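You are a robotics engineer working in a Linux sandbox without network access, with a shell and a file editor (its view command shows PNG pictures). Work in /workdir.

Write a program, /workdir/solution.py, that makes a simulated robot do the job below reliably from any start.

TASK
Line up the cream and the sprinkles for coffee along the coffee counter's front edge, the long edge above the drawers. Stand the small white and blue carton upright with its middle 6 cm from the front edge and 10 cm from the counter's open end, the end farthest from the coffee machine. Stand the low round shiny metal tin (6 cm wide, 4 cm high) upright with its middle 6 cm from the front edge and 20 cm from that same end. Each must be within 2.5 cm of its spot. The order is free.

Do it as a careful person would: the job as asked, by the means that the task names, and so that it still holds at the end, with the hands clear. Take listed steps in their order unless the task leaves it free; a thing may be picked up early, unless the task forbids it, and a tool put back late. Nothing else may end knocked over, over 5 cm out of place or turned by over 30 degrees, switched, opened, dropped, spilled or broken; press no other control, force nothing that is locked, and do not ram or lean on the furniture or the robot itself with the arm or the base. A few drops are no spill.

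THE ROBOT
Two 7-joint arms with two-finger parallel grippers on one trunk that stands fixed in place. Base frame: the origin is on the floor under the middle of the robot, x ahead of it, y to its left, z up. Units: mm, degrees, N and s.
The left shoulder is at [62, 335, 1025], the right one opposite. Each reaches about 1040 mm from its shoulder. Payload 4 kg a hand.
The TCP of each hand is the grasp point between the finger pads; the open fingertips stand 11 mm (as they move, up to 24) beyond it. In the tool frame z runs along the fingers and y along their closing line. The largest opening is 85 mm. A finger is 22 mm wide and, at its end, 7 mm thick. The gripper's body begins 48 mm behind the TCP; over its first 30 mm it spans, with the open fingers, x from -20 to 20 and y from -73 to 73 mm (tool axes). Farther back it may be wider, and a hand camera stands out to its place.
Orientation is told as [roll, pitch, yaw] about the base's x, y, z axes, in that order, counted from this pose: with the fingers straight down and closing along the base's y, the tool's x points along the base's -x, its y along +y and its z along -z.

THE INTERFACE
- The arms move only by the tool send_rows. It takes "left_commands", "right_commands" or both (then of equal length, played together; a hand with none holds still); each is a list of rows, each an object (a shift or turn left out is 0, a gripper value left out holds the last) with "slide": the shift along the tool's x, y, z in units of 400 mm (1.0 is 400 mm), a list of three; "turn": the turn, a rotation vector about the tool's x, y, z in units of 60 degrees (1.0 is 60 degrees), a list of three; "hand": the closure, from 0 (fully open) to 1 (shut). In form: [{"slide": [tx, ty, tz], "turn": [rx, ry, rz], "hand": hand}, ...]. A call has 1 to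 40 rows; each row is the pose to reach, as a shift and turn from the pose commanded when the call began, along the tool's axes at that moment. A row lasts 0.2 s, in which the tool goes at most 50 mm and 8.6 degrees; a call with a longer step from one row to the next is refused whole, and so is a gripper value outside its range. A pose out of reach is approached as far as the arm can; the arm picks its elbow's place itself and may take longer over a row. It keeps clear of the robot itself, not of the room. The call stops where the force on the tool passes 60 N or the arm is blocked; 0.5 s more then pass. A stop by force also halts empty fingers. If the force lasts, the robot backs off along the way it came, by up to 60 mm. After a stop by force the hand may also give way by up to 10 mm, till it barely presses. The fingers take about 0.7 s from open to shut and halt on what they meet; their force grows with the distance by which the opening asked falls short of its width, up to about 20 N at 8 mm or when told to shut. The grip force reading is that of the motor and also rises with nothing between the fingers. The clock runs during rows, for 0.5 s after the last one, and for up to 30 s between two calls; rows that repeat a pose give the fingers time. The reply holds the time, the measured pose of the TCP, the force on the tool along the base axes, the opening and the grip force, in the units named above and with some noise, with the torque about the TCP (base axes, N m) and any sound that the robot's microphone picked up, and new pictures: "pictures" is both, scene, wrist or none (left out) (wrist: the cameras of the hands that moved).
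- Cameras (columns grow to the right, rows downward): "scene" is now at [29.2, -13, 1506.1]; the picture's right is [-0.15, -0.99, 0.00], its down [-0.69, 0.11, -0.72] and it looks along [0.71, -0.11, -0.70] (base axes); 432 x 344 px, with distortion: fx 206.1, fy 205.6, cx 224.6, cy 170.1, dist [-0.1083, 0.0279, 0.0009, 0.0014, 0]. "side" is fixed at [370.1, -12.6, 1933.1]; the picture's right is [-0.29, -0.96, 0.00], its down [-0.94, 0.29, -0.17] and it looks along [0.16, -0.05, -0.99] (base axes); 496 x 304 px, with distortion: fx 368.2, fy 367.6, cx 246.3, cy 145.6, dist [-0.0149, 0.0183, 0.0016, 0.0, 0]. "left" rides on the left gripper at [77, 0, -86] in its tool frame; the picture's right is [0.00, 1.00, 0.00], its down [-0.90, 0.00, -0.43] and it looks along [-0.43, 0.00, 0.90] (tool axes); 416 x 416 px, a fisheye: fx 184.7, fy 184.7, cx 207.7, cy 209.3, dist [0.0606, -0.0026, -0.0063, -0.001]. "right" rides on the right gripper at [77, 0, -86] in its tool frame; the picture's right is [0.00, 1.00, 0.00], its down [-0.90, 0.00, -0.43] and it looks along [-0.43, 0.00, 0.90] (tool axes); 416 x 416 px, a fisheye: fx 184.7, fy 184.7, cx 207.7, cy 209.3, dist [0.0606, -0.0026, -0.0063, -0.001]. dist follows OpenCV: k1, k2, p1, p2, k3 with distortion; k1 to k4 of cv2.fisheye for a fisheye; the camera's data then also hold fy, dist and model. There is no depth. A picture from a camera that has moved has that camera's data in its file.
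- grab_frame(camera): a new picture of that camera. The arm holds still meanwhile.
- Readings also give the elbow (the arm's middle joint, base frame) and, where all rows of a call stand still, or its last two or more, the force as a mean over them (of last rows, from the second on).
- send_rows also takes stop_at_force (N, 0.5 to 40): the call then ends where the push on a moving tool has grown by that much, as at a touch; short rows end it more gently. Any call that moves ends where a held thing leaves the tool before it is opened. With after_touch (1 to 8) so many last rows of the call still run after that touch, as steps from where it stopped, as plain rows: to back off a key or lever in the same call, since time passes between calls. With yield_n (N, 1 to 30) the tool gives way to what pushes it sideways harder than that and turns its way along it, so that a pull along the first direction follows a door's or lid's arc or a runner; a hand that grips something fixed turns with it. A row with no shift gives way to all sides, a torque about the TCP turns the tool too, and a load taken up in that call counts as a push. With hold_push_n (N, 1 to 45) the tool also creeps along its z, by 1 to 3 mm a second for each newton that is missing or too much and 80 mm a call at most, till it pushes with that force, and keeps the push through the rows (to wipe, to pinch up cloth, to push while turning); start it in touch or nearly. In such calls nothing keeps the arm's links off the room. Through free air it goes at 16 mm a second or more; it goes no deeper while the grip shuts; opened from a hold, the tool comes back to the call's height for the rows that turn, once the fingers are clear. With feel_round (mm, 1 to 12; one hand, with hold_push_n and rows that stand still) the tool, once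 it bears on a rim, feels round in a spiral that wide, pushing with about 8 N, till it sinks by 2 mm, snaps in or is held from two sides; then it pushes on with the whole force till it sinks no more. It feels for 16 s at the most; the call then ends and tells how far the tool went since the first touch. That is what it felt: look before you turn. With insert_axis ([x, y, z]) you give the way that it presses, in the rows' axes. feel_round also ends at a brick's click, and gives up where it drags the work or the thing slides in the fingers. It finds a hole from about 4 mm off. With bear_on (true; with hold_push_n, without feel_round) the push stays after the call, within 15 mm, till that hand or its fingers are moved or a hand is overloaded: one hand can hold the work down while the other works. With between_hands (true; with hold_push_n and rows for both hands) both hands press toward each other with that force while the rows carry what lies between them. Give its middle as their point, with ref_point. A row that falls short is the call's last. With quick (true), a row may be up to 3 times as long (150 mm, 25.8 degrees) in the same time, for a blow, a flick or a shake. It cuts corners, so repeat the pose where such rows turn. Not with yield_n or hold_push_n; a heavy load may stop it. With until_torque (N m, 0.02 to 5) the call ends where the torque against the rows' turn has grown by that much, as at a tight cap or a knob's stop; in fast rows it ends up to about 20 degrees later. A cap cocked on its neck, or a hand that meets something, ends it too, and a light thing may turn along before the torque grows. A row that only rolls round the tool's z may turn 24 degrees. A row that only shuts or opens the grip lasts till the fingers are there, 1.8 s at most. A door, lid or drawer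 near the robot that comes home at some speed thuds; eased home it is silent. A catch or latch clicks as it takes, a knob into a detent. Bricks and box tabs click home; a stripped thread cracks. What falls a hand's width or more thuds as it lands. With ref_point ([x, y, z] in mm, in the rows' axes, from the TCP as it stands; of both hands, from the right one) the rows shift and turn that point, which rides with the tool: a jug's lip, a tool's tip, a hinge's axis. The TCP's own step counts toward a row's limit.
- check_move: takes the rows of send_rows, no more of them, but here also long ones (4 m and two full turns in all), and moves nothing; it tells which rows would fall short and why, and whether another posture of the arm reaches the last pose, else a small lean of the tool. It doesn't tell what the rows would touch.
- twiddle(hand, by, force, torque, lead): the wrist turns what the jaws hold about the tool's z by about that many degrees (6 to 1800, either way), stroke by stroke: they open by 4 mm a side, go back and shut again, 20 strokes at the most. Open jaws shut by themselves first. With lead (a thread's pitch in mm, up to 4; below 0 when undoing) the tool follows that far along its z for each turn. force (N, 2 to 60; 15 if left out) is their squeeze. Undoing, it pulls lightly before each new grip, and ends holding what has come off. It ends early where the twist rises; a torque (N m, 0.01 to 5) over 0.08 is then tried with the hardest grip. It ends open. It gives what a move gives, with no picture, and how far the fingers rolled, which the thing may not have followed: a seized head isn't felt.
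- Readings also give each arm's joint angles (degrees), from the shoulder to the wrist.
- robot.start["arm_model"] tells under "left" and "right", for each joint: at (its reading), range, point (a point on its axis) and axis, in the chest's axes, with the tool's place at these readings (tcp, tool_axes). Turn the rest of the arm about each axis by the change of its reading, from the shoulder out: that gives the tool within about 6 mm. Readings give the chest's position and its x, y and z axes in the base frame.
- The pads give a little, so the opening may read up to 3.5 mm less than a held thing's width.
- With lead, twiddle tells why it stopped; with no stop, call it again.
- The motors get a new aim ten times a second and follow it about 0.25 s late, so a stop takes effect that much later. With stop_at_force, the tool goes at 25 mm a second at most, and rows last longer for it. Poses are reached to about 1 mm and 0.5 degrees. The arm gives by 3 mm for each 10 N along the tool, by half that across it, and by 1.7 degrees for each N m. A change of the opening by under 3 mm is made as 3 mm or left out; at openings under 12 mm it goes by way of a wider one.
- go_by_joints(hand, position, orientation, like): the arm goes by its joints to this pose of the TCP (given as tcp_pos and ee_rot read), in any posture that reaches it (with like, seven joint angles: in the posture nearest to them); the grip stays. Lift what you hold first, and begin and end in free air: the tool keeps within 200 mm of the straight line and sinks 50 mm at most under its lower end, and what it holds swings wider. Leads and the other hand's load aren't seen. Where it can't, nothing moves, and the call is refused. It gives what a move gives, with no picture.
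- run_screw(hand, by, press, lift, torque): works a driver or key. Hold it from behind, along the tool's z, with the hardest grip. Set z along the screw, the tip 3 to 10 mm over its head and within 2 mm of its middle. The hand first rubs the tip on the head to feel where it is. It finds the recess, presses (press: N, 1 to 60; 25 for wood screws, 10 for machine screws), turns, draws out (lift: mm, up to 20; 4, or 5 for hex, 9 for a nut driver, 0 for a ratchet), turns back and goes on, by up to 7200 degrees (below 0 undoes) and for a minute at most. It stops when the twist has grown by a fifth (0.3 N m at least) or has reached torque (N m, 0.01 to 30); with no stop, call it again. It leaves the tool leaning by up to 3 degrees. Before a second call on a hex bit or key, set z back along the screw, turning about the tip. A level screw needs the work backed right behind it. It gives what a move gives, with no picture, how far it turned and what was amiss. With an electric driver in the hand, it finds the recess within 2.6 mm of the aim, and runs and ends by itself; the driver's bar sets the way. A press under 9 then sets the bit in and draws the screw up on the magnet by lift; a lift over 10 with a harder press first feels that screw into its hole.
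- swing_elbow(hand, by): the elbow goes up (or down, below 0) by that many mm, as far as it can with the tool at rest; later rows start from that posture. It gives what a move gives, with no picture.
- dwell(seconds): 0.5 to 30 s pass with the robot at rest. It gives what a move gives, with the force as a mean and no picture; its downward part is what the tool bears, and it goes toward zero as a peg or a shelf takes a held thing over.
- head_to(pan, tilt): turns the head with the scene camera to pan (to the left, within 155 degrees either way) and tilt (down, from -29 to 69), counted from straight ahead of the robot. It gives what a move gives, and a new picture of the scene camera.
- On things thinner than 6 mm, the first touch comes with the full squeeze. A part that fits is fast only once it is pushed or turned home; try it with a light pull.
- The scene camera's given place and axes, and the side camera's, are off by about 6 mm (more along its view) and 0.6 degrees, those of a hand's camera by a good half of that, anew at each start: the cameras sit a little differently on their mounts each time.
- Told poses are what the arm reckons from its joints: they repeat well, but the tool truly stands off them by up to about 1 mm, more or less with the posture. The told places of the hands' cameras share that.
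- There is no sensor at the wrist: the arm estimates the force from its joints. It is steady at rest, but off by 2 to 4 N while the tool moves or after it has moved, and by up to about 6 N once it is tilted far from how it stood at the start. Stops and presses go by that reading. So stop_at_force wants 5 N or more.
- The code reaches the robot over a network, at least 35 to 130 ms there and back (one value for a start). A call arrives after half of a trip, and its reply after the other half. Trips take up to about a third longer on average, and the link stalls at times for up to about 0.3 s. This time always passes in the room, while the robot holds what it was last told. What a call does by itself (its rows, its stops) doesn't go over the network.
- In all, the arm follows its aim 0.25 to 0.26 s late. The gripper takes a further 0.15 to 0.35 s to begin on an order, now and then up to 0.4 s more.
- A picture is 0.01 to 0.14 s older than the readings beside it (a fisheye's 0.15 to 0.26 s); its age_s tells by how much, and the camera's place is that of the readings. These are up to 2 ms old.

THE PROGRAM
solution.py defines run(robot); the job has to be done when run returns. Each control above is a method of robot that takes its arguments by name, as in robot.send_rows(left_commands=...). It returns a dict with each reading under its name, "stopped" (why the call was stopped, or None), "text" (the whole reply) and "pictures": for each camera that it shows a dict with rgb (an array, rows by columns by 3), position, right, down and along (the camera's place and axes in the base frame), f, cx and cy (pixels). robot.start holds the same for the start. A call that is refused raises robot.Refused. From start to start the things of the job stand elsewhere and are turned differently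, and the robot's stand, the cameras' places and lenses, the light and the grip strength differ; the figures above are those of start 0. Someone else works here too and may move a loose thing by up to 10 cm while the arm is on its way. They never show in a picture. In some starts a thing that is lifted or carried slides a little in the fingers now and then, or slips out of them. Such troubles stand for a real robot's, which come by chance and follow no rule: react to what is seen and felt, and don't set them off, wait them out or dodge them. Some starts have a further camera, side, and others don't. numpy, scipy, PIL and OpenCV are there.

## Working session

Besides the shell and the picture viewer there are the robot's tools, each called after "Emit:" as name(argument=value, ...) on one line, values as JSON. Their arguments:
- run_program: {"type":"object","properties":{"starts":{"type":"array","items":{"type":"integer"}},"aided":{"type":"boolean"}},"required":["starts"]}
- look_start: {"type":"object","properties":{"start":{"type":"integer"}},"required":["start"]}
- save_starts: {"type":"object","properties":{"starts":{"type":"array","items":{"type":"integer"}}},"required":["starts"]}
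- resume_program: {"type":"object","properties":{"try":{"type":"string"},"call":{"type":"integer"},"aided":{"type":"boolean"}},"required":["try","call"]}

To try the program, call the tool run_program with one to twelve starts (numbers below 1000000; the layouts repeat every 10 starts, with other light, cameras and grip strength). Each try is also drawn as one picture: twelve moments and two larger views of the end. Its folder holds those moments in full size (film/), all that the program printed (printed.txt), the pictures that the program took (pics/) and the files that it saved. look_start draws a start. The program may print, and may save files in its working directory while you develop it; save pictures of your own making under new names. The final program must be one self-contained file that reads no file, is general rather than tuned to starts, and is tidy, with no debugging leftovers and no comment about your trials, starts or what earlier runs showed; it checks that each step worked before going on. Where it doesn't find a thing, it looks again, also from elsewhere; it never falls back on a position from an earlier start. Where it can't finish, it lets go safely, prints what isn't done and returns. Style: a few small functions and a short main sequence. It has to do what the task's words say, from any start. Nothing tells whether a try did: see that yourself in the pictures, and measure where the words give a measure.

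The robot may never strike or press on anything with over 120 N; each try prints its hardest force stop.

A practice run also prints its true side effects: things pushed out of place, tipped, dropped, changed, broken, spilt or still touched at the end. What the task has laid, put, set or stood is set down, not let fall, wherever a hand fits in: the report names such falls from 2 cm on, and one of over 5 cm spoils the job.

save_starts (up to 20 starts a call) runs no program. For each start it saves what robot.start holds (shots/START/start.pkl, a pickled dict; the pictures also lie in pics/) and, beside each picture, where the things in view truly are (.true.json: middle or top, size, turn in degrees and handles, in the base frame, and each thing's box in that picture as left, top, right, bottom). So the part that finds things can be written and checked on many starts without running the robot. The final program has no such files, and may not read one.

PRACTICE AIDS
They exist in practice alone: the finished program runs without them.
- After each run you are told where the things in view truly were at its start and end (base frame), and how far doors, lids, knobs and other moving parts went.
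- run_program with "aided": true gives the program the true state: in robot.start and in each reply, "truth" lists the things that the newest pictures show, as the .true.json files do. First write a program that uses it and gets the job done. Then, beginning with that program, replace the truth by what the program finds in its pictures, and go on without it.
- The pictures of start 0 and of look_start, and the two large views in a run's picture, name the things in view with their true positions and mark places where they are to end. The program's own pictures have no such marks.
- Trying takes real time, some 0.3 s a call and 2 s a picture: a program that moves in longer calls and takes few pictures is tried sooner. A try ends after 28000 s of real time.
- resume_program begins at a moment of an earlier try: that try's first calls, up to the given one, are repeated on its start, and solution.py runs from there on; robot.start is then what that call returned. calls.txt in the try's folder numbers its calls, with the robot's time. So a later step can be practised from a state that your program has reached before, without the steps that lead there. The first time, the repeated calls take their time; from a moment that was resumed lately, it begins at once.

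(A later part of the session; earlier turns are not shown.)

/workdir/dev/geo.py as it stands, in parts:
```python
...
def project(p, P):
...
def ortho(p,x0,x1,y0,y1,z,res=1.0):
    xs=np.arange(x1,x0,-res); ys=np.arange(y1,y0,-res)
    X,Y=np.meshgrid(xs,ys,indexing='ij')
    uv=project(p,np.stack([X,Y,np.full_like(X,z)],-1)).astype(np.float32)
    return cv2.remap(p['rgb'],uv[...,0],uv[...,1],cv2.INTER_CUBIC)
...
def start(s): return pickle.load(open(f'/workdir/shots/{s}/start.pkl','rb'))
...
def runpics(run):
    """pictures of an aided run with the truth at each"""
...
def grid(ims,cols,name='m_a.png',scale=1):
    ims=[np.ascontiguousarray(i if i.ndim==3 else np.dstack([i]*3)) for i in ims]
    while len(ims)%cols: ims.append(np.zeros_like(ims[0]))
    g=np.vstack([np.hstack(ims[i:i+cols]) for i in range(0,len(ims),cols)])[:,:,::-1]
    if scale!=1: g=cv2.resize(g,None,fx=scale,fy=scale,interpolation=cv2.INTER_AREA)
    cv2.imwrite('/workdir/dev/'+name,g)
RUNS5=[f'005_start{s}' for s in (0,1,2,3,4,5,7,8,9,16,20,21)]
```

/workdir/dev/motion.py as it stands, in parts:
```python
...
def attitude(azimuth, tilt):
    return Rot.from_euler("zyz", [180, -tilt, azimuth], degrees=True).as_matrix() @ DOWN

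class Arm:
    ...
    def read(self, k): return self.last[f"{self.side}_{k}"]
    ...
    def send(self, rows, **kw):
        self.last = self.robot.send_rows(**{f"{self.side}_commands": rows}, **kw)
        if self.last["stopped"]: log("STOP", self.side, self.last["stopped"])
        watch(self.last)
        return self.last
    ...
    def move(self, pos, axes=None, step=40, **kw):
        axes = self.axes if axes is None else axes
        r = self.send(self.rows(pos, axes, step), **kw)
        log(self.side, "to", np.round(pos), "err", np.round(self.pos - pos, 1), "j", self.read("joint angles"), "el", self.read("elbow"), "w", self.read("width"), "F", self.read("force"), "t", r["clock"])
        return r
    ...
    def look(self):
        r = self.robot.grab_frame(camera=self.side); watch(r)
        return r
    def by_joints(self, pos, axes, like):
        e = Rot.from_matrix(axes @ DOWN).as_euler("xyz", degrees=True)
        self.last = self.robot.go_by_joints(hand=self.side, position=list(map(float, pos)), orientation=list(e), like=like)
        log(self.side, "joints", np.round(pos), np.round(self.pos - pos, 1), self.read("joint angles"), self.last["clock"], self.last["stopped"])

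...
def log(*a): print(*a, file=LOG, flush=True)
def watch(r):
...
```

View /workdir/dev/m_a.png

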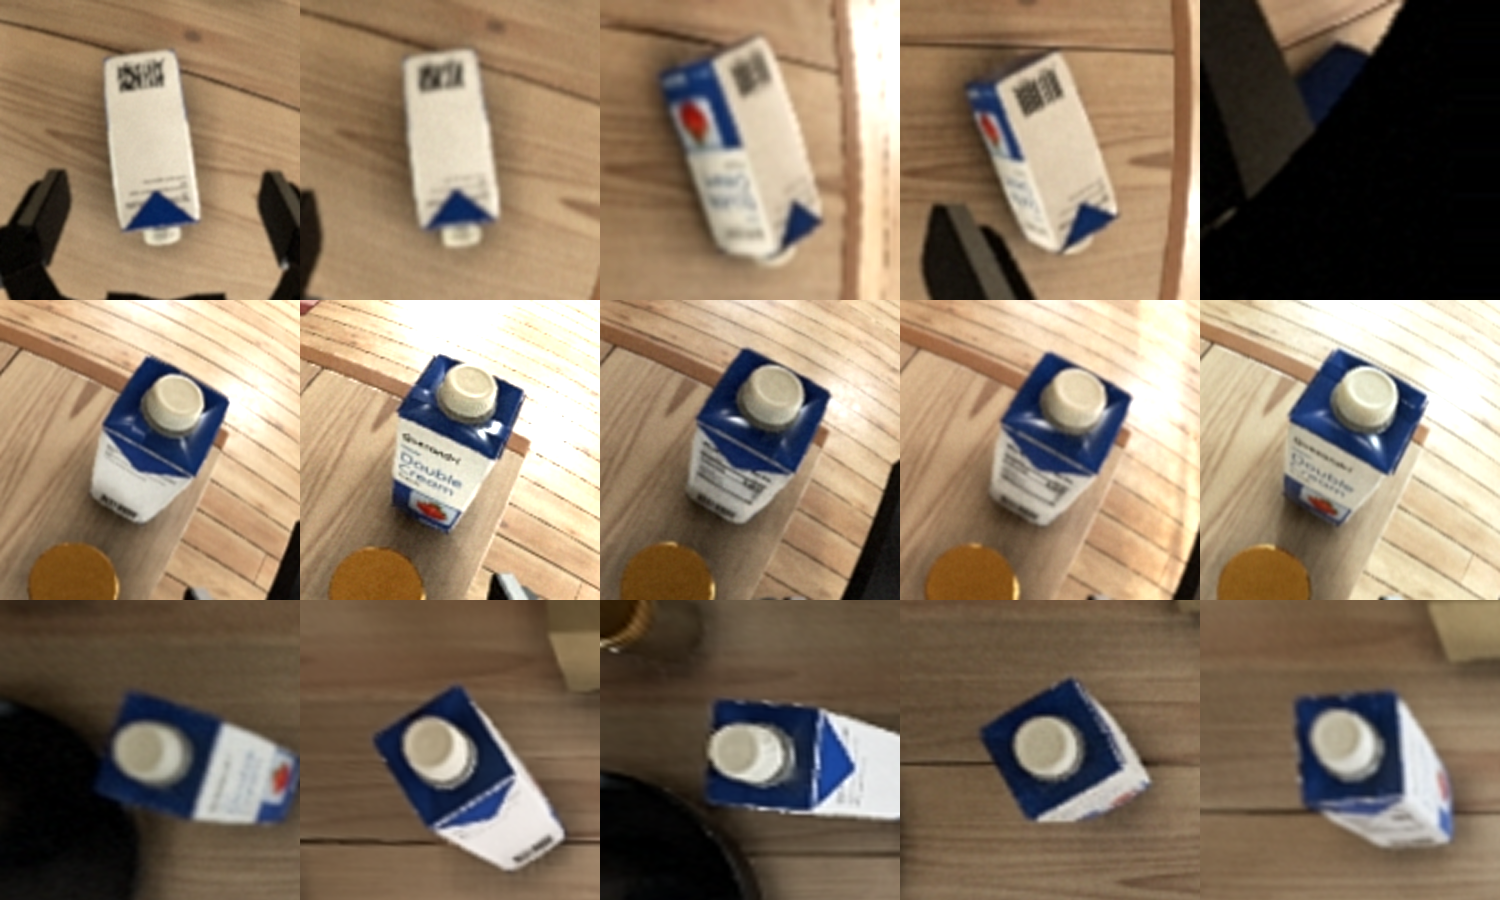

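```bash
cd /workdir && cat > dev/t5.py <<'E'
from geo import *
ims=[]
for r in ('005_start0','005_start1','005_start2','005_start8','005_start16'):
    P=runpics(r); T=P[0]['truth']['coffee counter']['top']; fx,ey=T[0]-150,T[1]-260
    for p in P[:5]:
        im=ortho(p,fx-100,fx+260,ey-100,ey+400,920,1.6)
        cv2.drawMarker(im,(250,162),(0,255,0),markerSize=6); ims.append(im)
grid(ims,5)
E
cd dev && python3 t5.py
```

```text
(no output)
```

View /workdir/dev/m_a.png

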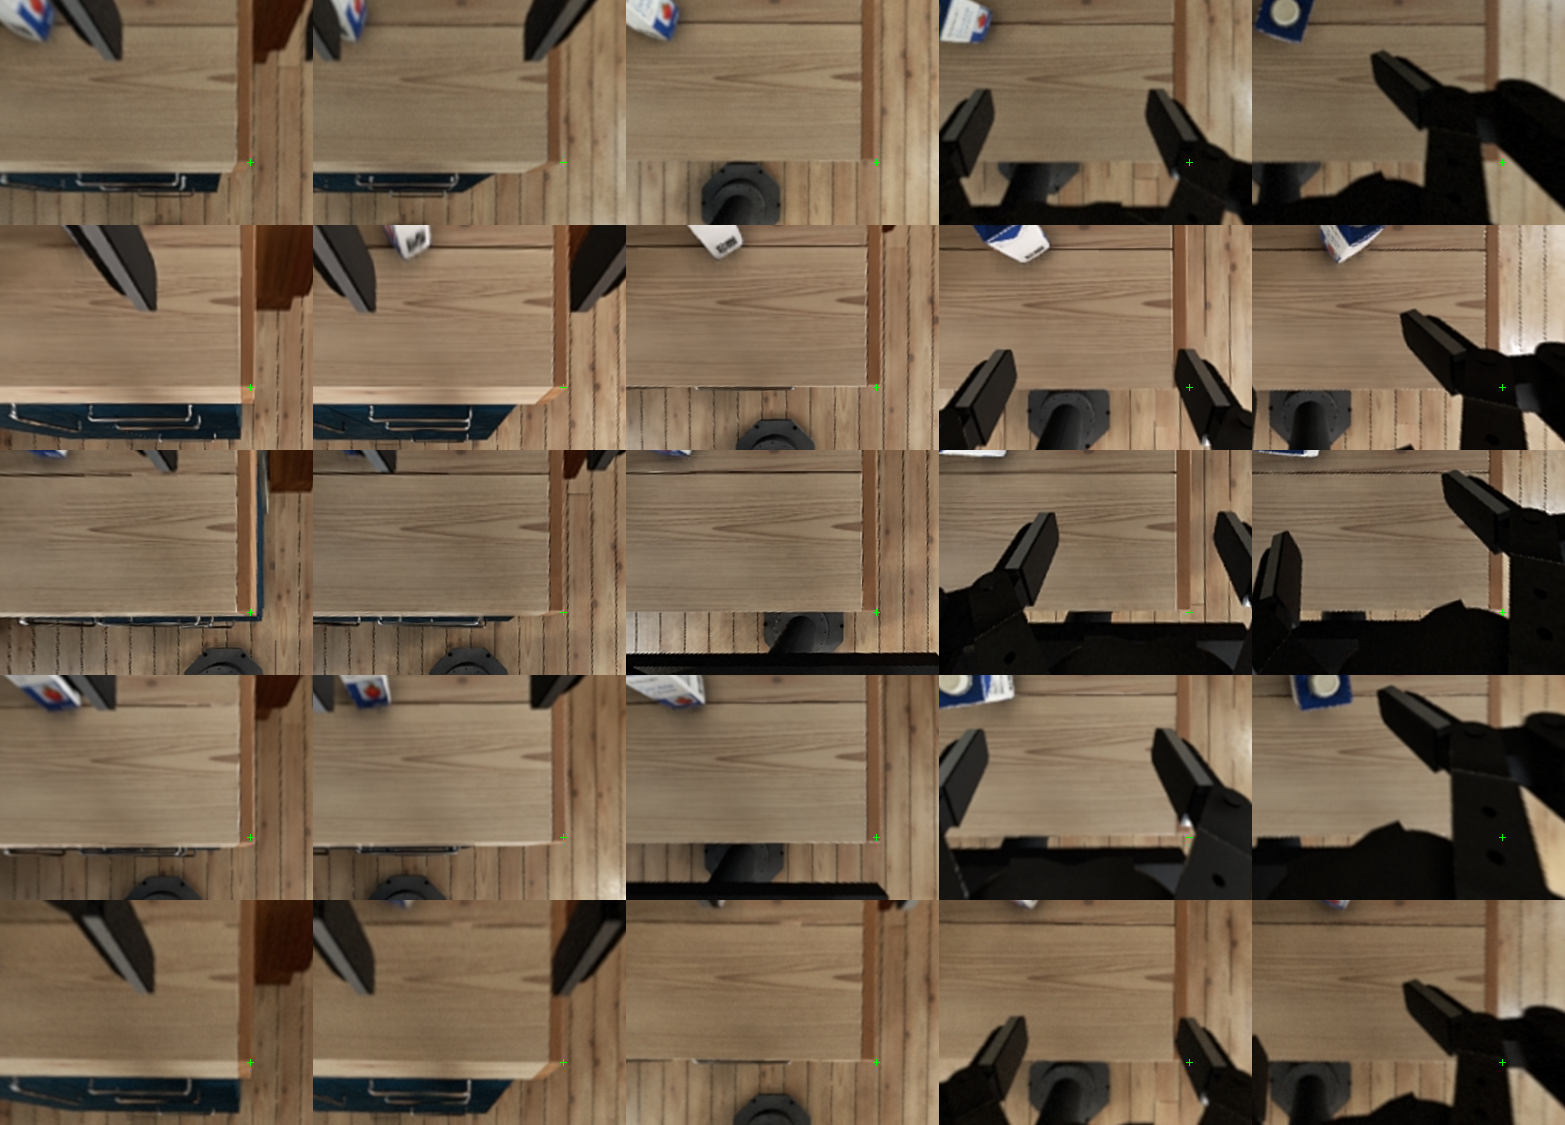

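```bash
cd /workdir && cat > dev/t6.py <<'E'
from geo import *
import time
from scipy import ndimage
class View:
    def __init__(self,p):
        self.p=p
        logs=np.log(cv2.GaussianBlur(p['rgb'].astype(np.float32),(0,0),0.7)+4)
        lit=logs[...,0]>np.percentile(logs[...,0],60)
        self.colour=logs-np.median(logs[lit],axis=0)
    def sample(self,P):
        uv=project(self.p,P).astype(np.float32)
        return cv2.remap(self.colour,uv[...,0],uv[...,1],cv2.INTER_LINEAR,borderValue=(-3,-3,-3))
def plane(xs,ys,z):
    X,Y=np.meshgrid(xs,ys,indexing='ij'); return np.stack([X,Y,np.full_like(X,z)],-1).astype(float)
def height(views):
    xs,ys=np.arange(250,700,2.),np.arange(-500,100,2.)
    zs=np.arange(800,1041,4.); sc=[]
    for z in zs:
        P=plane(xs,ys,z); G=[]
        for v in views:
            g=v.sample(P).mean(-1); g=g-cv2.GaussianBlur(g,(0,0),3); G.append(g/np.sqrt(cv2.GaussianBlur(g*g,(0,0),6)+1e-4))
        sc.append(np.mean(np.sum(G,0)**2-np.sum(np.square(G),0)))
    i=int(np.argmax(sc)); a,b,c=sc[i-1:i+2]
    return zs[i]+2*(a-c)/(a-2*b+c), b, np.sort(sc)[-12]
if __name__=='__main__':
  ims=[]
  for r in RUNS5:
    P=runpics(r); T=P[0]['truth']['coffee counter']['top']; fx,ey=T[0]-150,T[1]-260
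    V=[View(p) for p in P[:3]]
    t=time.time(); z,b,c=height(V); print(r,round(z,1),round(b,2),round(c,2),round(time.time()-t,1))
    G=plane(np.arange(fx+260,fx-100,-1.6),np.arange(ey+400,ey-100,-1.6),z)
    S=np.array([v.sample(G) for v in V]); ref=S[0]
    S-=np.median((S-ref).reshape(len(S),-1,3),axis=1)[:,None,None]
    sd=np.sqrt(S.var(0).sum(-1))
    im=np.dstack([np.clip(sd/0.15*255,0,255).astype(np.uint8)]*3); cv2.drawMarker(im,(250,162),(0,255,0),markerSize=6); ims.append(im)
  grid(ims,4)
E
cd dev && python3 t6.py
```

```text
005_start0 917.0 1.33 0.43 1.3
005_start1 914.9 0.96 0.5 1.4
005_start2 917.0 1.14 0.58 1.7
005_start3 920.2 1.28 0.52 1.9
005_start4 927.0 0.86 0.57 1.8
005_start5 913.5 1.1 0.58 1.3
005_start7 931.2 0.97 0.53 1.5
005_start8 916.4 1.21 0.4 1.1
005_start9 918.9 1.22 0.45 1.4
005_start16 926.0 0.79 0.47 1.4
005_start20 922.5 1.64 0.42 1.3
005_start21 929.2 1.16 0.46 1.1
```

View /workdir/dev/m_a.png

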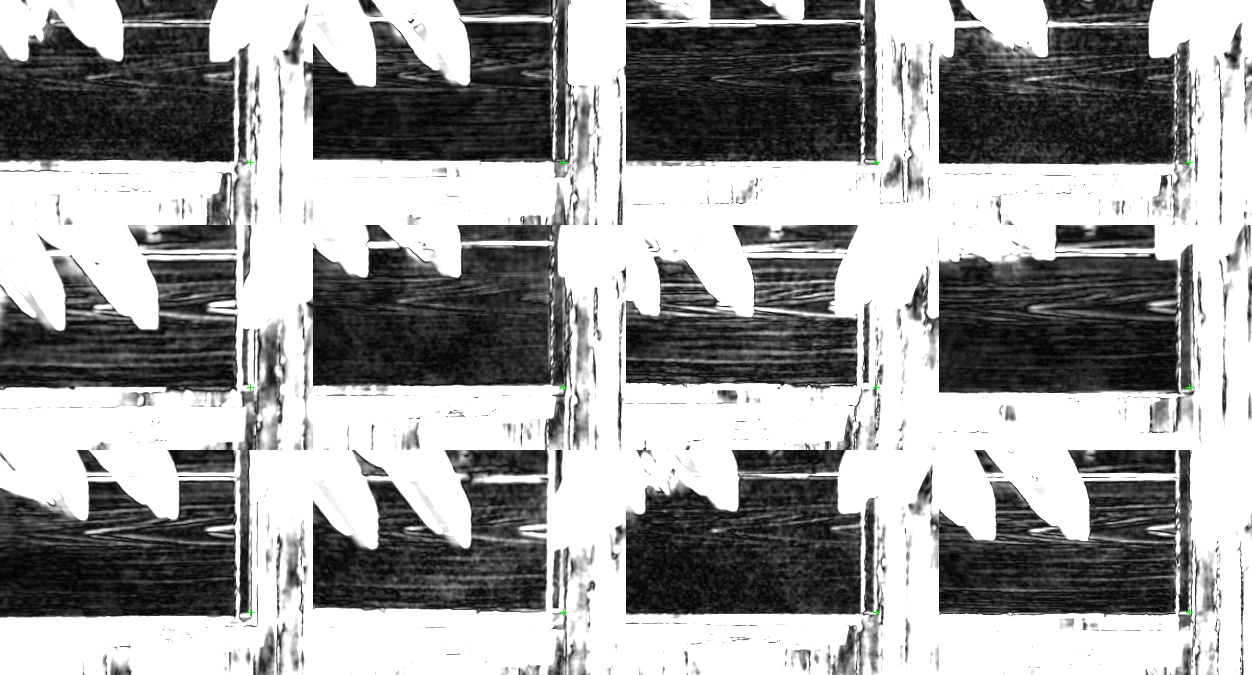

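```bash
cd /workdir && cat > dev/collect.py <<'E'
def go(arm, pos, az, tilt):
    rows = arm.rows(np.array(pos, float), attitude(az, tilt))
    arm.send(rows + rows[-1:] * 3); arm.look()
    log(arm.side, pos, arm.read("joint angles"))
def run(robot):
    watch(robot.start)
    L, R = Arm(robot, "left"), Arm(robot, "right")
    top = [t for t in robot.start["truth"] if t["name"] == "coffee counter"][0]["top"]
    corner = np.array(top) + [-150, -260, 0]
    like = [0, 20, 0, 70, 0, 90, 0]
    L.by_joints(np.array([430, 330, 1200]), attitude(0, 0), like)
    R.by_joints(np.array([430, -330, 1200]), attitude(0, 0), like)
    for x, y in ((400, -260), (400, -130), (490, -130), (490, -260)): go(R, [x, y, 1180], 0, 0)
    for u, v, t in ((60, 110, 5), (90, 380, 10), (220, 380, 25), (220, 130, 25)): go(R, corner + [u, v, 250], 0, t)
    R.move([430, -400, 1200], attitude(0, 0))
    for u, v, t in ((60, 560, 5), (60, 280, 5), (220, 330, 30), (220, 540, 30)): go(L, corner + [u, v, 250], 0, t)
E
cat dev/motion.py dev/collect.py > solution.py
```

```text
(no output)
```

Emit:
run_program(starts=[30,31,32,34,37,38], aided=true)

```text
start 30: the program ran to its end; ended at 45 s after 27 calls; force stops 0; side effects: none; picture: runs/006_start30/film.png
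truly, at the start (base frame, mm): double cream carton middle [626.0, -12.0, 986.0], turned -17.0 degrees; coffee counter top [550.0, -100.0, 920.0], turned 0.0 degrees; sprinkles tin middle [800.0, 150.0, 941.0], turned 0.0 degrees; coffee cup middle [609.0, 181.0, 970.0], turned 60.0 degrees; round tray middle [565.0, 190.0, 930.0], turned 0.0 degrees; coffee cup middle [597.0, 256.0, 970.0], turned 20.0 degrees; lid middle [626.0, -12.0, 1051.0], turned -17.0 degrees; coffee machine long key middle [676.0, 433.0, 1182.0], slid to -0.0 (shut 0.0, open 3.0); cocktail shaker cap middle [865.0, 240.0, 1122.0], turned 0.0 degrees
truly, at the end (base frame, mm): double cream carton middle [626.0, -12.0, 986.0], turned -17.0 degrees; coffee counter top [550.0, -100.0, 920.0], turned 0.0 degrees; sprinkles tin middle [800.0, 150.0, 941.0], turned 0.0 degrees; coffee cup middle [609.0, 181.0, 970.0], turned 60.0 degrees; coffee cup middle [597.0, 256.0, 970.0], turned 20.0 degrees; lid middle [626.0, -12.0, 1051.0], turned -17.0 degrees; round tray middle [565.0, 190.0, 930.0], turned 0.0 degrees; cocktail shaker cap middle [865.0, 240.0, 1122.0], turned 0.0 degrees; coffee machine long key middle [676.0, 433.0, 1182.0], slid to -0.0 (shut 0.0, open 3.0); cocktail shaker middle [865.0, 240.0, 1026.0], turned 0.0 degrees; daisy bunch middle [919.0, 36.0, 1142.0], turned 0.0 degrees; coffee machine middle [823.0, 475.0, 1085.0], turned -90.0 degrees; coffee carafe cap middle [1000.0, 170.0, 1167.0], turned 0.0 degrees; bottle vase middle [935.0, 40.0, 1043.0], turned 0.0 degrees; bean hopper middle [865.0, 475.0, 1273.0], turned -90.0 degrees; coffee carafe middle [1000.0, 170.0, 1049.0], turned 0.0 degrees
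truly, parts that move: coffee machine long key slides from 0 (shut) to 3 (open) mm: -0 at the start, -0 to -0 on the way, -0 at the end; cup unit top drawer slides from 0 (shut) to 450 (open) mm: 0 at the start, 0 to 0 on the way, 0 at the end

start 31: the program ran to its end; ended at 43 s after 27 calls; force stops 0; side effects: none; picture: runs/006_start31/film.png
truly, at the start (base frame, mm): double cream carton middle [687.0, -58.0, 986.0], turned 32.0 degrees; coffee counter top [600.0, -50.0, 920.0], turned 0.0 degrees; sprinkles tin middle [850.0, 200.0, 941.0], turned 0.0 degrees; lid middle [687.0, -58.0, 1051.0], turned 32.0 degrees; coffee cup middle [659.0, 231.0, 970.0], turned 60.0 degrees; round tray middle [615.0, 240.0, 930.0], turned 0.0 degrees; coffee cup middle [647.0, 306.0, 970.0], turned 20.0 degrees
truly, at the end (base frame, mm): double cream carton middle [687.0, -58.0, 986.0], turned 32.0 degrees; coffee counter top [600.0, -50.0, 920.0], turned 0.0 degrees; sprinkles tin middle [850.0, 200.0, 941.0], turned 0.0 degrees; coffee cup middle [659.0, 231.0, 970.0], turned 60.0 degrees; coffee cup middle [647.0, 306.0, 970.0], turned 20.0 degrees; round tray middle [615.0, 240.0, 930.0], turned 0.0 degrees; cocktail shaker cap middle [915.0, 290.0, 1122.0], turned 0.0 degrees; coffee machine long key middle [726.0, 483.0, 1182.0], slid to -0.0 (shut 0.0, open 3.0); cocktail shaker middle [915.0, 290.0, 1026.0], turned 0.0 degrees; lid middle [687.0, -58.0, 1051.0], turned 32.0 degrees; coffee machine espresso key middle [726.0, 560.0, 1182.0], slid to -0.0 (shut 0.0, open 3.0); daisy bunch middle [969.0, 86.0, 1142.0], turned 0.0 degrees; coffee machine middle [873.0, 525.0, 1085.0], turned -90.0 degrees; coffee carafe cap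 middle [1050.0, 220.0, 1167.0], turned 0.0 degrees; bottle vase middle [985.0, 90.0, 1043.0], turned 0.0 degrees; coffee machine power key middle [726.0, 610.0, 1220.0], slid to -0.0 (shut 0.0, open 3.0)
truly, parts that move: coffee machine long key slides from 0 (shut) to 3 (open) mm: -0 at the start, -0 to -0 on the way, -0 at the end; coffee machine espresso key slides from 0 (shut) to 3 (open) mm: -0 at the start, -0 to -0 on the way, -0 at the end; coffee machine power key slides from 0 (shut) to 3 (open) mm: -0 at the start, -0 to -0 on the way, -0 at the end; cup unit top drawer slides from 0 (shut) to 450 (open) mm: 0 at the start, 0 to 0 on the way, 0 at the end

start 32: the program ran to its end; ended at 45 s after 27 calls; force stops 0; side effects: none; picture: runs/006_start32/film.png
truly, at the start (base frame, mm): double cream carton middle [629.0, 61.0, 986.0], turned 85.0 degrees; coffee counter top [500.0, 0.0, 920.0], turned 0.0 degrees; sprinkles tin middle [750.0, 250.0, 941.0], turned 0.0 degrees; coffee cup middle [559.0, 281.0, 970.0], turned 60.0 degrees; coffee cup middle [547.0, 356.0, 970.0], turned 20.0 degrees; round tray middle [515.0, 290.0, 930.0], turned 0.0 degrees; lid middle [629.0, 61.0, 1051.0], turned 85.0 degrees; coffee machine long key middle [626.0, 533.0, 1182.0], slid to -0.0 (shut 0.0, open 3.0); tissue wad middle [799.0, -86.0, 1005.0]; cocktail shaker cap middle [815.0, 340.0, 1122.0], turned 0.0 degrees; cocktail shaker middle [815.0, 340.0, 1026.0], turned 0.0 degrees; tissue box middle [805.0, -100.0, 952.0], turned 2.0 degrees
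truly, at the end (base frame, mm): double cream carton middle [629.0, 61.0, 986.0], turned 85.0 degrees; coffee counter top [500.0, 0.0, 920.0], turned 0.0 degrees; sprinkles tin middle [750.0, 250.0, 941.0], turned 0.0 degrees; coffee cup middle [559.0, 281.0, 970.0], turned 60.0 degrees; coffee cup middle [547.0, 356.0, 970.0], turned 20.0 degrees; round tray middle [515.0, 290.0, 930.0], turned 0.0 degrees; lid middle [629.0, 61.0, 1051.0], turned 85.0 degrees; cocktail shaker cap middle [815.0, 340.0, 1122.0], turned 0.0 degrees; coffee machine long key middle [626.0, 533.0, 1182.0], slid to -0.0 (shut 0.0, open 3.0); cocktail shaker middle [815.0, 340.0, 1026.0], turned 0.0 degrees; daisy bunch middle [869.0, 136.0, 1142.0], turned 0.0 degrees; coffee machine middle [773.0, 575.0, 1085.0], turned -90.0 degrees; coffee carafe cap middle [950.0, 270.0, 1167.0], turned 0.0 degrees; bottle vase middle [885.0, 140.0, 1043.0], turned 0.0 degrees; bean hopper middle [815.0, 575.0, 1273.0], turned -90.0 degrees; coffee carafe middle [950.0, 270.0, 1049.0], turned 0.0 degrees
truly, parts that move: coffee machine long key slides from 0 (shut) to 3 (open) mm: -0 at the start, -0 to -0 on the way, -0 at the end; cup unit top drawer slides from 0 (shut) to 450 (open) mm: 0 at the start, 0 to 0 on the way, 0 at the end

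start 34: the program ran to its end; ended at 44 s after 27 calls; force stops 0; side effects: none; picture: runs/006_start34/film.png
truly, at the start (base frame, mm): double cream carton middle [675.0, -70.0, 986.0], turned -175.0 degrees; coffee counter top [600.0, -50.0, 920.0], turned 0.0 degrees; sprinkles tin middle [850.0, 200.0, 941.0], turned 0.0 degrees; lid middle [675.0, -70.0, 1051.0], turned -176.0 degrees; coffee cup middle [659.0, 231.0, 970.0], turned 60.0 degrees; round tray middle [615.0, 240.0, 930.0], turned 0.0 degrees; coffee cup middle [647.0, 306.0, 970.0], turned 20.0 degrees
truly, at the end (base frame, mm): double cream carton middle [675.0, -70.0, 986.0], turned -175.0 degrees; coffee counter top [600.0, -50.0, 920.0], turned 0.0 degrees; sprinkles tin middle [850.0, 200.0, 941.0], turned 0.0 degrees; coffee cup middle [659.0, 231.0, 970.0], turned 60.0 degrees; coffee cup middle [647.0, 306.0, 970.0], turned 20.0 degrees; round tray middle [615.0, 240.0, 930.0], turned 0.0 degrees; cocktail shaker cap middle [915.0, 290.0, 1122.0], turned 0.0 degrees; cocktail shaker middle [915.0, 290.0, 1026.0], turned 0.0 degrees; lid middle [675.0, -70.0, 1051.0], turned -176.0 degrees; coffee machine espresso key middle [726.0, 560.0, 1182.0], slid to -0.0 (shut 0.0, open 3.0); daisy bunch middle [969.0, 86.0, 1142.0], turned 0.0 degrees; coffee machine middle [873.0, 525.0, 1085.0], turned -90.0 degrees; coffee carafe cap middle [1050.0, 220.0, 1167.0], turned 0.0 degrees; bottle vase middle [985.0, 90.0, 1043.0], turned 0.0 degrees; bean hopper middle [915.0, 525.0, 1273.0], turned -90.0 degrees; coffee carafe middle [1050.0, 220.0, 1049.0], turned 0.0 degrees
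truly, parts that move: coffee machine espresso key slides from 0 (shut) to 3 (open) mm: -0 at the start, -0 to -0 on the way, -0 at the end; cup unit top drawer slides from 0 (shut) to 450 (open) mm: 0 at the start, 0 to 0 on the way, 0 at the end

start 37: the program ran to its end; ended at 44 s after 27 calls; force stops 0; side effects: none; picture: runs/006_start37/film.png
truly, at the start (base frame, mm): double cream carton middle [691.0, -34.0, 986.0], turned 91.0 degrees; coffee counter top [600.0, -100.0, 920.0], turned 0.0 degrees; sprinkles tin middle [850.0, 150.0, 941.0], turned 0.0 degrees; lid middle [691.0, -34.0, 1051.0], turned 91.0 degrees; coffee cup middle [659.0, 181.0, 970.0], turned 60.0 degrees; round tray middle [615.0, 190.0, 930.0], turned 0.0 degrees; coffee cup middle [647.0, 256.0, 970.0], turned 20.0 degrees
truly, at the end (base frame, mm): double cream carton middle [691.0, -34.0, 986.0], turned 91.0 degrees; coffee counter top [600.0, -100.0, 920.0], turned 0.0 degrees; sprinkles tin middle [850.0, 150.0, 941.0], turned 0.0 degrees; coffee cup middle [659.0, 181.0, 970.0], turned 60.0 degrees; coffee cup middle [647.0, 256.0, 970.0], turned 20.0 degrees; lid middle [691.0, -34.0, 1051.0], turned 91.0 degrees; round tray middle [615.0, 190.0, 930.0], turned 0.0 degrees; cocktail shaker cap middle [915.0, 240.0, 1122.0], turned 0.0 degrees; coffee machine long key middle [726.0, 433.0, 1182.0], slid to -0.0 (shut 0.0, open 3.0); cocktail shaker middle [915.0, 240.0, 1026.0], turned 0.0 degrees; coffee machine espresso key middle [726.0, 510.0, 1182.0], slid to -0.0 (shut 0.0, open 3.0); daisy bunch middle [969.0, 36.0, 1142.0], turned 0.0 degrees; coffee machine middle [873.0, 475.0, 1085.0], turned -90.0 degrees; coffee carafe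 cap middle [1050.0, 170.0, 1167.0], turned 0.0 degrees; bottle vase middle [985.0, 40.0, 1043.0], turned 0.0 degrees; coffee carafe middle [1050.0, 170.0, 1049.0], turned 0.0 degrees
truly, parts that move: coffee machine long key slides from 0 (shut) to 3 (open) mm: -0 at the start, -0 to -0 on the way, -0 at the end; coffee machine espresso key slides from 0 (shut) to 3 (open) mm: -0 at the start, -0 to -0 on the way, -0 at the end; coffee machine power key slides from 0 (shut) to 3 (open) mm: -0 at the start, -0 to -0 on the way, -0 at the end; cup unit top drawer slides from 0 (shut) to 450 (open) mm: 0 at the start, 0 to 0 on the way, 0 at the end

start 38: the program ran to its end; ended at 44 s after 27 calls; force stops 0; side effects: none; picture: runs/006_start38/film.png
truly, at the start (base frame, mm): double cream carton middle [593.0, -52.0, 986.0], turned -82.0 degrees; coffee counter top [500.0, -100.0, 920.0], turned 0.0 degrees; sprinkles tin middle [750.0, 150.0, 941.0], turned 0.0 degrees; coffee cup middle [559.0, 181.0, 970.0], turned 60.0 degrees; lid middle [593.0, -52.0, 1051.0], turned -82.0 degrees; coffee cup middle [547.0, 256.0, 970.0], turned 20.0 degrees; round tray middle [515.0, 190.0, 930.0], turned 0.0 degrees; coffee machine long key middle [626.0, 433.0, 1182.0], slid to -0.0 (shut 0.0, open 3.0); tissue wad middle [799.0, -186.0, 1005.0]
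truly, at the end (base frame, mm): double cream carton middle [593.0, -52.0, 986.0], turned -82.0 degrees; coffee counter top [500.0, -100.0, 920.0], turned 0.0 degrees; sprinkles tin middle [750.0, 150.0, 941.0], turned 0.0 degrees; coffee cup middle [559.0, 181.0, 970.0], turned 60.0 degrees; coffee cup middle [547.0, 256.0, 970.0], turned 20.0 degrees; round tray middle [515.0, 190.0, 930.0], turned 0.0 degrees; cocktail shaker cap middle [815.0, 240.0, 1122.0], turned 0.0 degrees; coffee machine long key middle [626.0, 433.0, 1182.0], slid to -0.0 (shut 0.0, open 3.0); lid middle [593.0, -52.0, 1051.0], turned -82.0 degrees; cocktail shaker middle [815.0, 240.0, 1026.0], turned 0.0 degrees; daisy bunch middle [869.0, 36.0, 1142.0], turned 0.0 degrees; coffee machine middle [773.0, 475.0, 1085.0], turned -90.0 degrees; coffee carafe cap middle [950.0, 170.0, 1167.0], turned 0.0 degrees; bottle vase middle [885.0, 40.0, 1043.0], turned 0.0 degrees; bean hopper middle [815.0, 475.0, 1273.0], turned -90.0 degrees; coffee carafe middle [950.0, 170.0, 1049.0], turned 0.0 degrees
truly, parts that move: coffee machine long key slides from 0 (shut) to 3 (open) mm: -0 at the start, -0 to -0 on the way, -0 at the end; coffee machine espresso key slides from 0 (shut) to 3 (open) mm: -0 at the start, -0 to -0 on the way, -0 at the end; cup unit top drawer slides from 0 (shut) to 450 (open) mm: 0 at the start, 0 to 0 on the way, 0 at the end
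```

```bash
cd /workdir/dev && echo "RUNS6=[f'006_start{s}' for s in (30,31,32,34,37,38)]" >> geo.py && cat > t7.py <<'E'
from t6 import *
ims=[]
for r in RUNS6:
    P=runpics(r); T=P[0]['truth']['coffee counter']['top']; fx,ey=T[0]-150,T[1]-260
    V=[View(p) for p in P[:4]]
    z,b,c=height(V); print(r,round(z,1),round(b,2),round(c,2), round(height([View(p) for p in P[8:10]])[0],1))
    G=plane(np.arange(fx+260,fx-100,-1.6),np.arange(ey+400,ey-100,-1.6),z)
    S=np.array([v.sample(G) for v in V]); ref=S[0]
    S-=np.median((S-ref).reshape(len(S),-1,3),axis=1)[:,None,None]
    sd=np.sqrt(S.var(0).sum(-1))
    im=np.dstack([np.clip(sd/0.15*255,0,255).astype(np.uint8)]*3); cv2.drawMarker(im,(250,162),(0,255,0),markerSize=6); ims.append(im)
    m=np.median(S,0); im=np.clip((m[...,0]-m[...,2]+0.1)/0.6*255,0,255).astype(np.uint8); ims.append(im)
grid(ims,4)
c=np.array([fx,ey,920])
for n,t in P[-1]['truth'].items():
    if 'centre' in t: print(n,np.array(t['centre'])-c,t.get('size'),t.get('foot_top_z'),t.get('corners',''))
E
python3 t7.py; grep -h "joints\|left \[" ../runs/006_start38/log.txt
```

```text
006_start30 921.5 3.69 1.86 907.0
006_start31 923.0 3.64 2.24 902.4
006_start32 918.7 3.46 2.06 911.6
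006_start34 918.0 3.09 1.7 914.1
006_start37 917.1 3.7 1.94 918.6
006_start38 913.2 3.91 1.62 923.6
double cream carton [243. 308.  66.] [57.0, 57.0, 133.0] [920.0, 1053.0] 
sprinkles tin [400. 510.  21.] [62.0, 62.0, 42.0] [920.0, 962.0] 
coffee cup [197. 616.  50.] [117.0, 78.0, 90.0] [925.0, 1015.0] 
lid [243. 308. 131.] [27.0, 27.0, 11.0] [1045.0, 1056.0] 
round tray [165. 550.  10.] [244.0, 244.0, 20.0] [920.0, 940.0] 
coffee machine long key [276. 793. 262.] None None 
tissue wad [449. 174.  85.] None None [[734.0, -168.0, 1005.0], [728.0, -185.0, 999.0], [835.0, -229.0, 1001.0], [877.0, -180.0, 1006.0]]
coffee machine espresso key [276. 870. 262.] None None 
coffee machine [423. 835. 165.] [220.0, 435.0, 330.0] [920.0, 1250.0] 
cocktail shaker cap [465. 600. 202.] [46.0, 46.0, 27.0] [1109.0, 1136.0] 
bean hopper [465. 835. 353.] [140.0, 136.0, 46.0] [1250.0, 1296.0] 
hopper lid [465. 835. 387.] [146.0, 146.0, 22.0] [1296.0, 1318.0] 
cocktail shaker [465. 600. 106.] [88.0, 88.0, 213.0] [920.0, 1133.0] 
tissue box [455. 160.  32.] [230.0, 118.0, 65.0] [920.0, 985.0] 
daisy bunch [519. 396. 222.] [249.0, 175.0, 428.0] [928.0, 1356.0] 
bottle vase [535. 400. 123.] [104.0, 104.0, 245.0] [920.0, 1165.0] 
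cup unit top drawer [ 239.  270. -159.] None None 
coffee carafe cap [600. 530. 247.] [62.0, 62.0, 27.0] [1154.0, 1181.0] 
coffee carafe [600. 530. 129.] [80.0, 80.0, 258.0] [920.0, 1178.0] 
left joints [ 430  330 1200] [ 0.1 -0.1 -0.2] [2.2, 8.5, 3.1, 68.9, -0.5, 102.5, 0.9] 7.9 None
right joints [ 430 -330 1200] [-0.4  0.1  0.3] [-2.3, 8.8, -2.6, 68.5, 0.4, 102.9, -0.2] 16.1 None
left [ 410.  200. 1170.] [16.2, 5.3, -6.1, 78.3, 2.3, 92.1, -22.5]
left [ 410.  -80. 1170.] [45.7, 32.4, -15.7, 40.5, 13.1, 104.8, -55.1]
left [ 570.  -30. 1170.] [40.6, 28.1, -9.3, 54.5, 26.9, 77.6, -48.9]
left [ 570.  180. 1170.] [16.9, 9.9, -7.2, 80.6, 14.6, 62.3, -27.5]
```

View /workdir/dev/m_a.png

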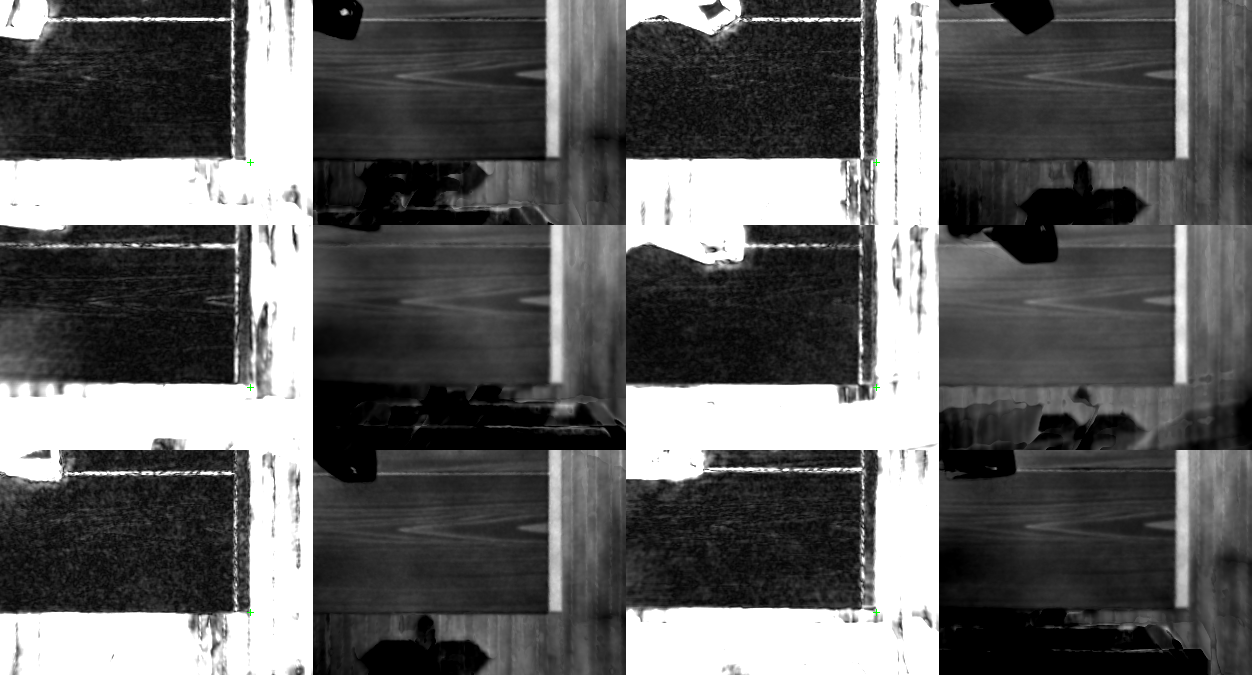

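```bash
cd /workdir/dev && cat > t8.py <<'E'
from t6 import *
import sys
STEP=4.
def carve(views,c,show=None):
    us,vs=np.arange(0,660,STEP),np.arange(0,1000,STEP)
    G=plane(us+c[0],vs+c[1],c[2])
    S=np.array([cv2.medianBlur(v.sample(G),3) for v in views])
    bright=S.mean(-1); yellow=S[...,:2].mean(-1)-S[...,2]; red=S[...,0]-S[...,1]
    wood=(bright>-1.0)&(np.abs(yellow-0.05)<0.2)&(red>-0.06)
    bare=np.zeros_like(wood)
    for i in range(len(S)):
        for j in range(i):
            both=wood[i]&wood[j]
            d=S[i]-S[j]; d=d-np.median(d[both],axis=0)
            b=d.mean(-1)
            same=both&(np.abs(b)<0.2)&(np.abs(d-b[...,None]).max(-1)<0.035)
            bare[i]|=same; bare[j]|=same
    bare=[ndimage.binary_opening(ndimage.binary_closing(b,np.ones((3,3))),np.ones((5,5))) for b in bare]
    H=np.full(G.shape[:2],400.)
    for z in np.arange(300,-1,-10.):
        for v,b in zip(views,bare):
            eye=v.p['position']-c; k=eye[2]/(eye[2]-z)
            iu=(eye[0]+(us-eye[0])*k)/STEP; iv=(eye[1]+(vs-eye[1])*k)/STEP
            free=ndimage.map_coordinates(b,np.meshgrid(iu,iv,indexing='ij'),order=0)
            H[free]=z
    return H,S,bare
OBS=[(465,600,44),(535,400,52),(600,530,40),(165,550,122),(199,524,39),(179,609,39),(400,510,31)]
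def draw(H):
    im=cv2.applyColorMap(np.clip(H/300*255,0,255).astype(np.uint8),cv2.COLORMAP_JET)[:,:,::-1].copy()
    im=cv2.resize(im,None,fx=2,fy=2,interpolation=cv2.INTER_NEAREST)
    for u,v,r in OBS: cv2.circle(im,(v//2,u//2),r//2,(255,255,255),1)
    cv2.rectangle(im,(101//2,340//2),(219//2,570//2),(255,255,255),1); cv2.rectangle(im,(725//2,276//2),(945//2,640//2),(255,255,255),1)
    return im[::-1,::-1]
if __name__=='__main__':
  ims=[]
  for r in RUNS6[:2]:
    P=runpics(r); T=P[0]['truth']['coffee counter']['top']; c=np.array([T[0]-150,T[1]-260,920.])
    H,S,bare=carve([View(p) for p in P[8:12]],c)
    for s,b in zip(S,bare):
        im=np.clip(np.exp(s)*[150,120,90],0,255).astype(np.uint8); im[b]=im[b]*[0.7,1,0.7]+[0,0,0]
        ims.append(cv2.resize(im,None,fx=2,fy=2)[::-1,::-1])
    ims.append(draw(H)); ims.append(draw(carve([View(p) for p in P[4:8]],c)[0]))
  grid(ims,3)
E
python3 t8.py
```

```text
(no output)
```

View /workdir/dev/m_a.png

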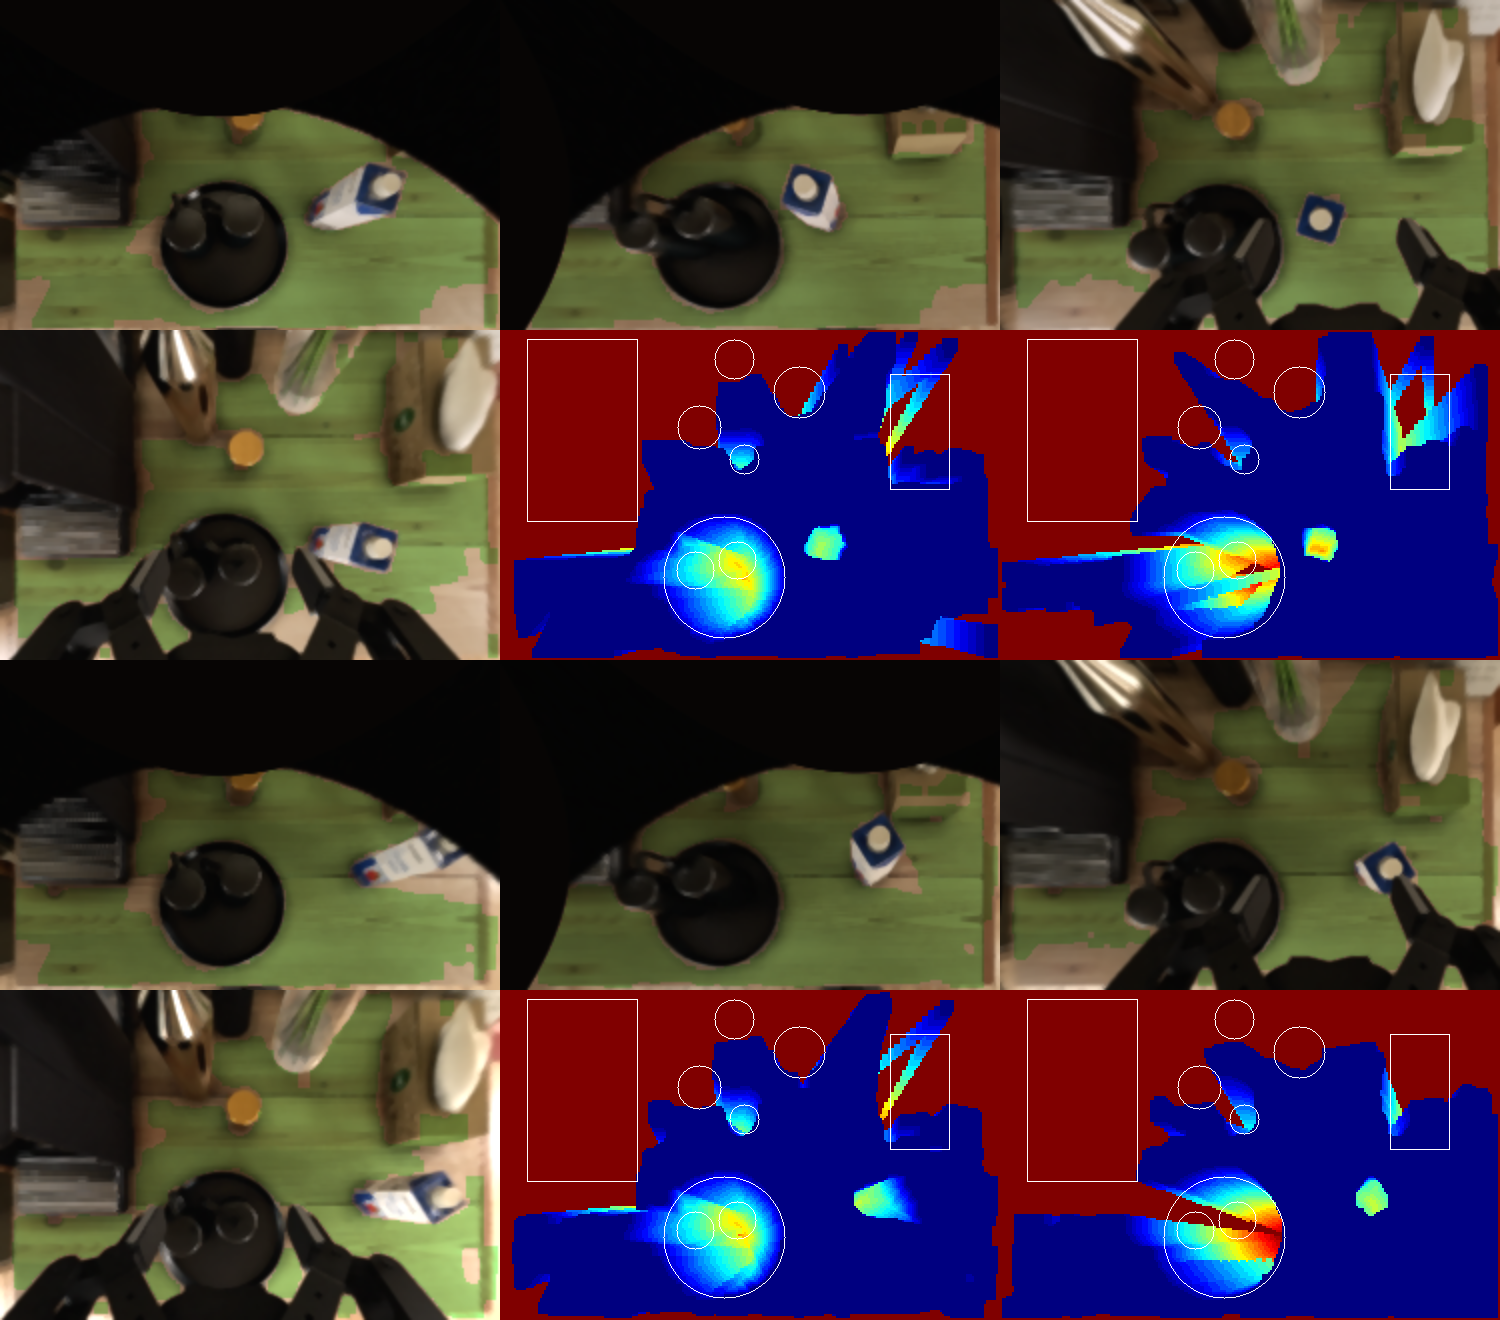

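```bash
cd /workdir/dev && cat > world.py <<'E'
"""true room geometry in the counter frame, for evaluation only"""
import numpy as np
def solids(P):
    u,v,z=P[...,0],P[...,1],P[...,2]
    cyl=lambda a,b,r,h: np.maximum(np.hypot(u-a,v-b)-r,z-h)
    box=lambda a0,a1,b0,b1,h: np.maximum.reduce([a0-u,u-a1,b0-v,v-b1,z-h])
    return dict(shaker=np.minimum(cyl(465,600,np.interp(z,[0,150,190],[31,44,24]),190),cyl(465,600,23,216)),
      vase=cyl(535,400,np.interp(z,[0,70,245],[36,52,20]),245), carafe=cyl(600,530,40,260), tray=cyl(165,550,122,20),
      cups=np.minimum.reduce([cyl(199,524,39,95),cyl(179,609,39,95),cyl(226,570,14,80),cyl(240,631,14,80)]),
      box=box(340,570,101,219,65), wad=box(384,527,131,192,107), machine=np.minimum(box(276,640,725,945,330),box(205,640,725,945,40)))
E
cat > t9.py <<'E'
from t6 import *
from world import solids
ims=[]
for r in RUNS6:
    P=runpics(r); T=P[0]['truth']['coffee counter']['top']; c=np.array([T[0]-150,T[1]-260,920.])
    cart=np.array(P[0]['truth']['double cream carton']['centre'])-c
    for idx in ((6,7),(10,11)):
      im=np.full((300,300,3),255,np.uint8); cv2.line(im,(150,0),(150,300),(200,200,200)); cv2.line(im,(0,150),(300,150),(200,200,200))
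      for i in idx:
        p=P[i]; V=View(p); G=plane(np.arange(20,620,6.),np.arange(30,720,6.),0); eye=p['position']-c
        S=cv2.medianBlur(V.sample(G+c),3)
        rays=G[None]+(eye-G)[None]*np.linspace(0,0.75,40)[:,None,None,None]
        D={k:d.min(0) for k,d in solids(rays).items()}
        D['carton']=np.maximum(np.hypot(rays[...,0]-cart[0],rays[...,1]-cart[1])-42,rays[...,2]-136).min(0)
        D['tin']=np.maximum(np.hypot(rays[...,0]-400,rays[...,1]-510)-31,rays[...,2]-42).min(0)
        lit=S.mean(-1)>-1
        woodm=(np.min(list(D.values()),0)>12)&lit
        mid=lit&(G[...,0]<330)&(G[...,0]>100)&(G[...,1]<420)
        S=S-np.median(S[mid],0)
        yellow=S[...,:2].mean(-1)-S[...,2]; red=S[...,0]-S[...,1]
        for m,col in ((woodm,(150,100,50)),((D['box']<-5)&(D['wad']>8)&lit,(0,180,0)),((D['vase']<-5)&lit,(0,150,255)),((D['shaker']<-5)&lit,(255,0,255))):
            x=np.clip(150+yellow[m]*400,0,299).astype(int); y=np.clip(150-red[m]*800,0,299).astype(int); im[y,x]=col
      ims.append(im)
grid(ims,4)
E
python3 t9.py
```

```text
(no output)
```

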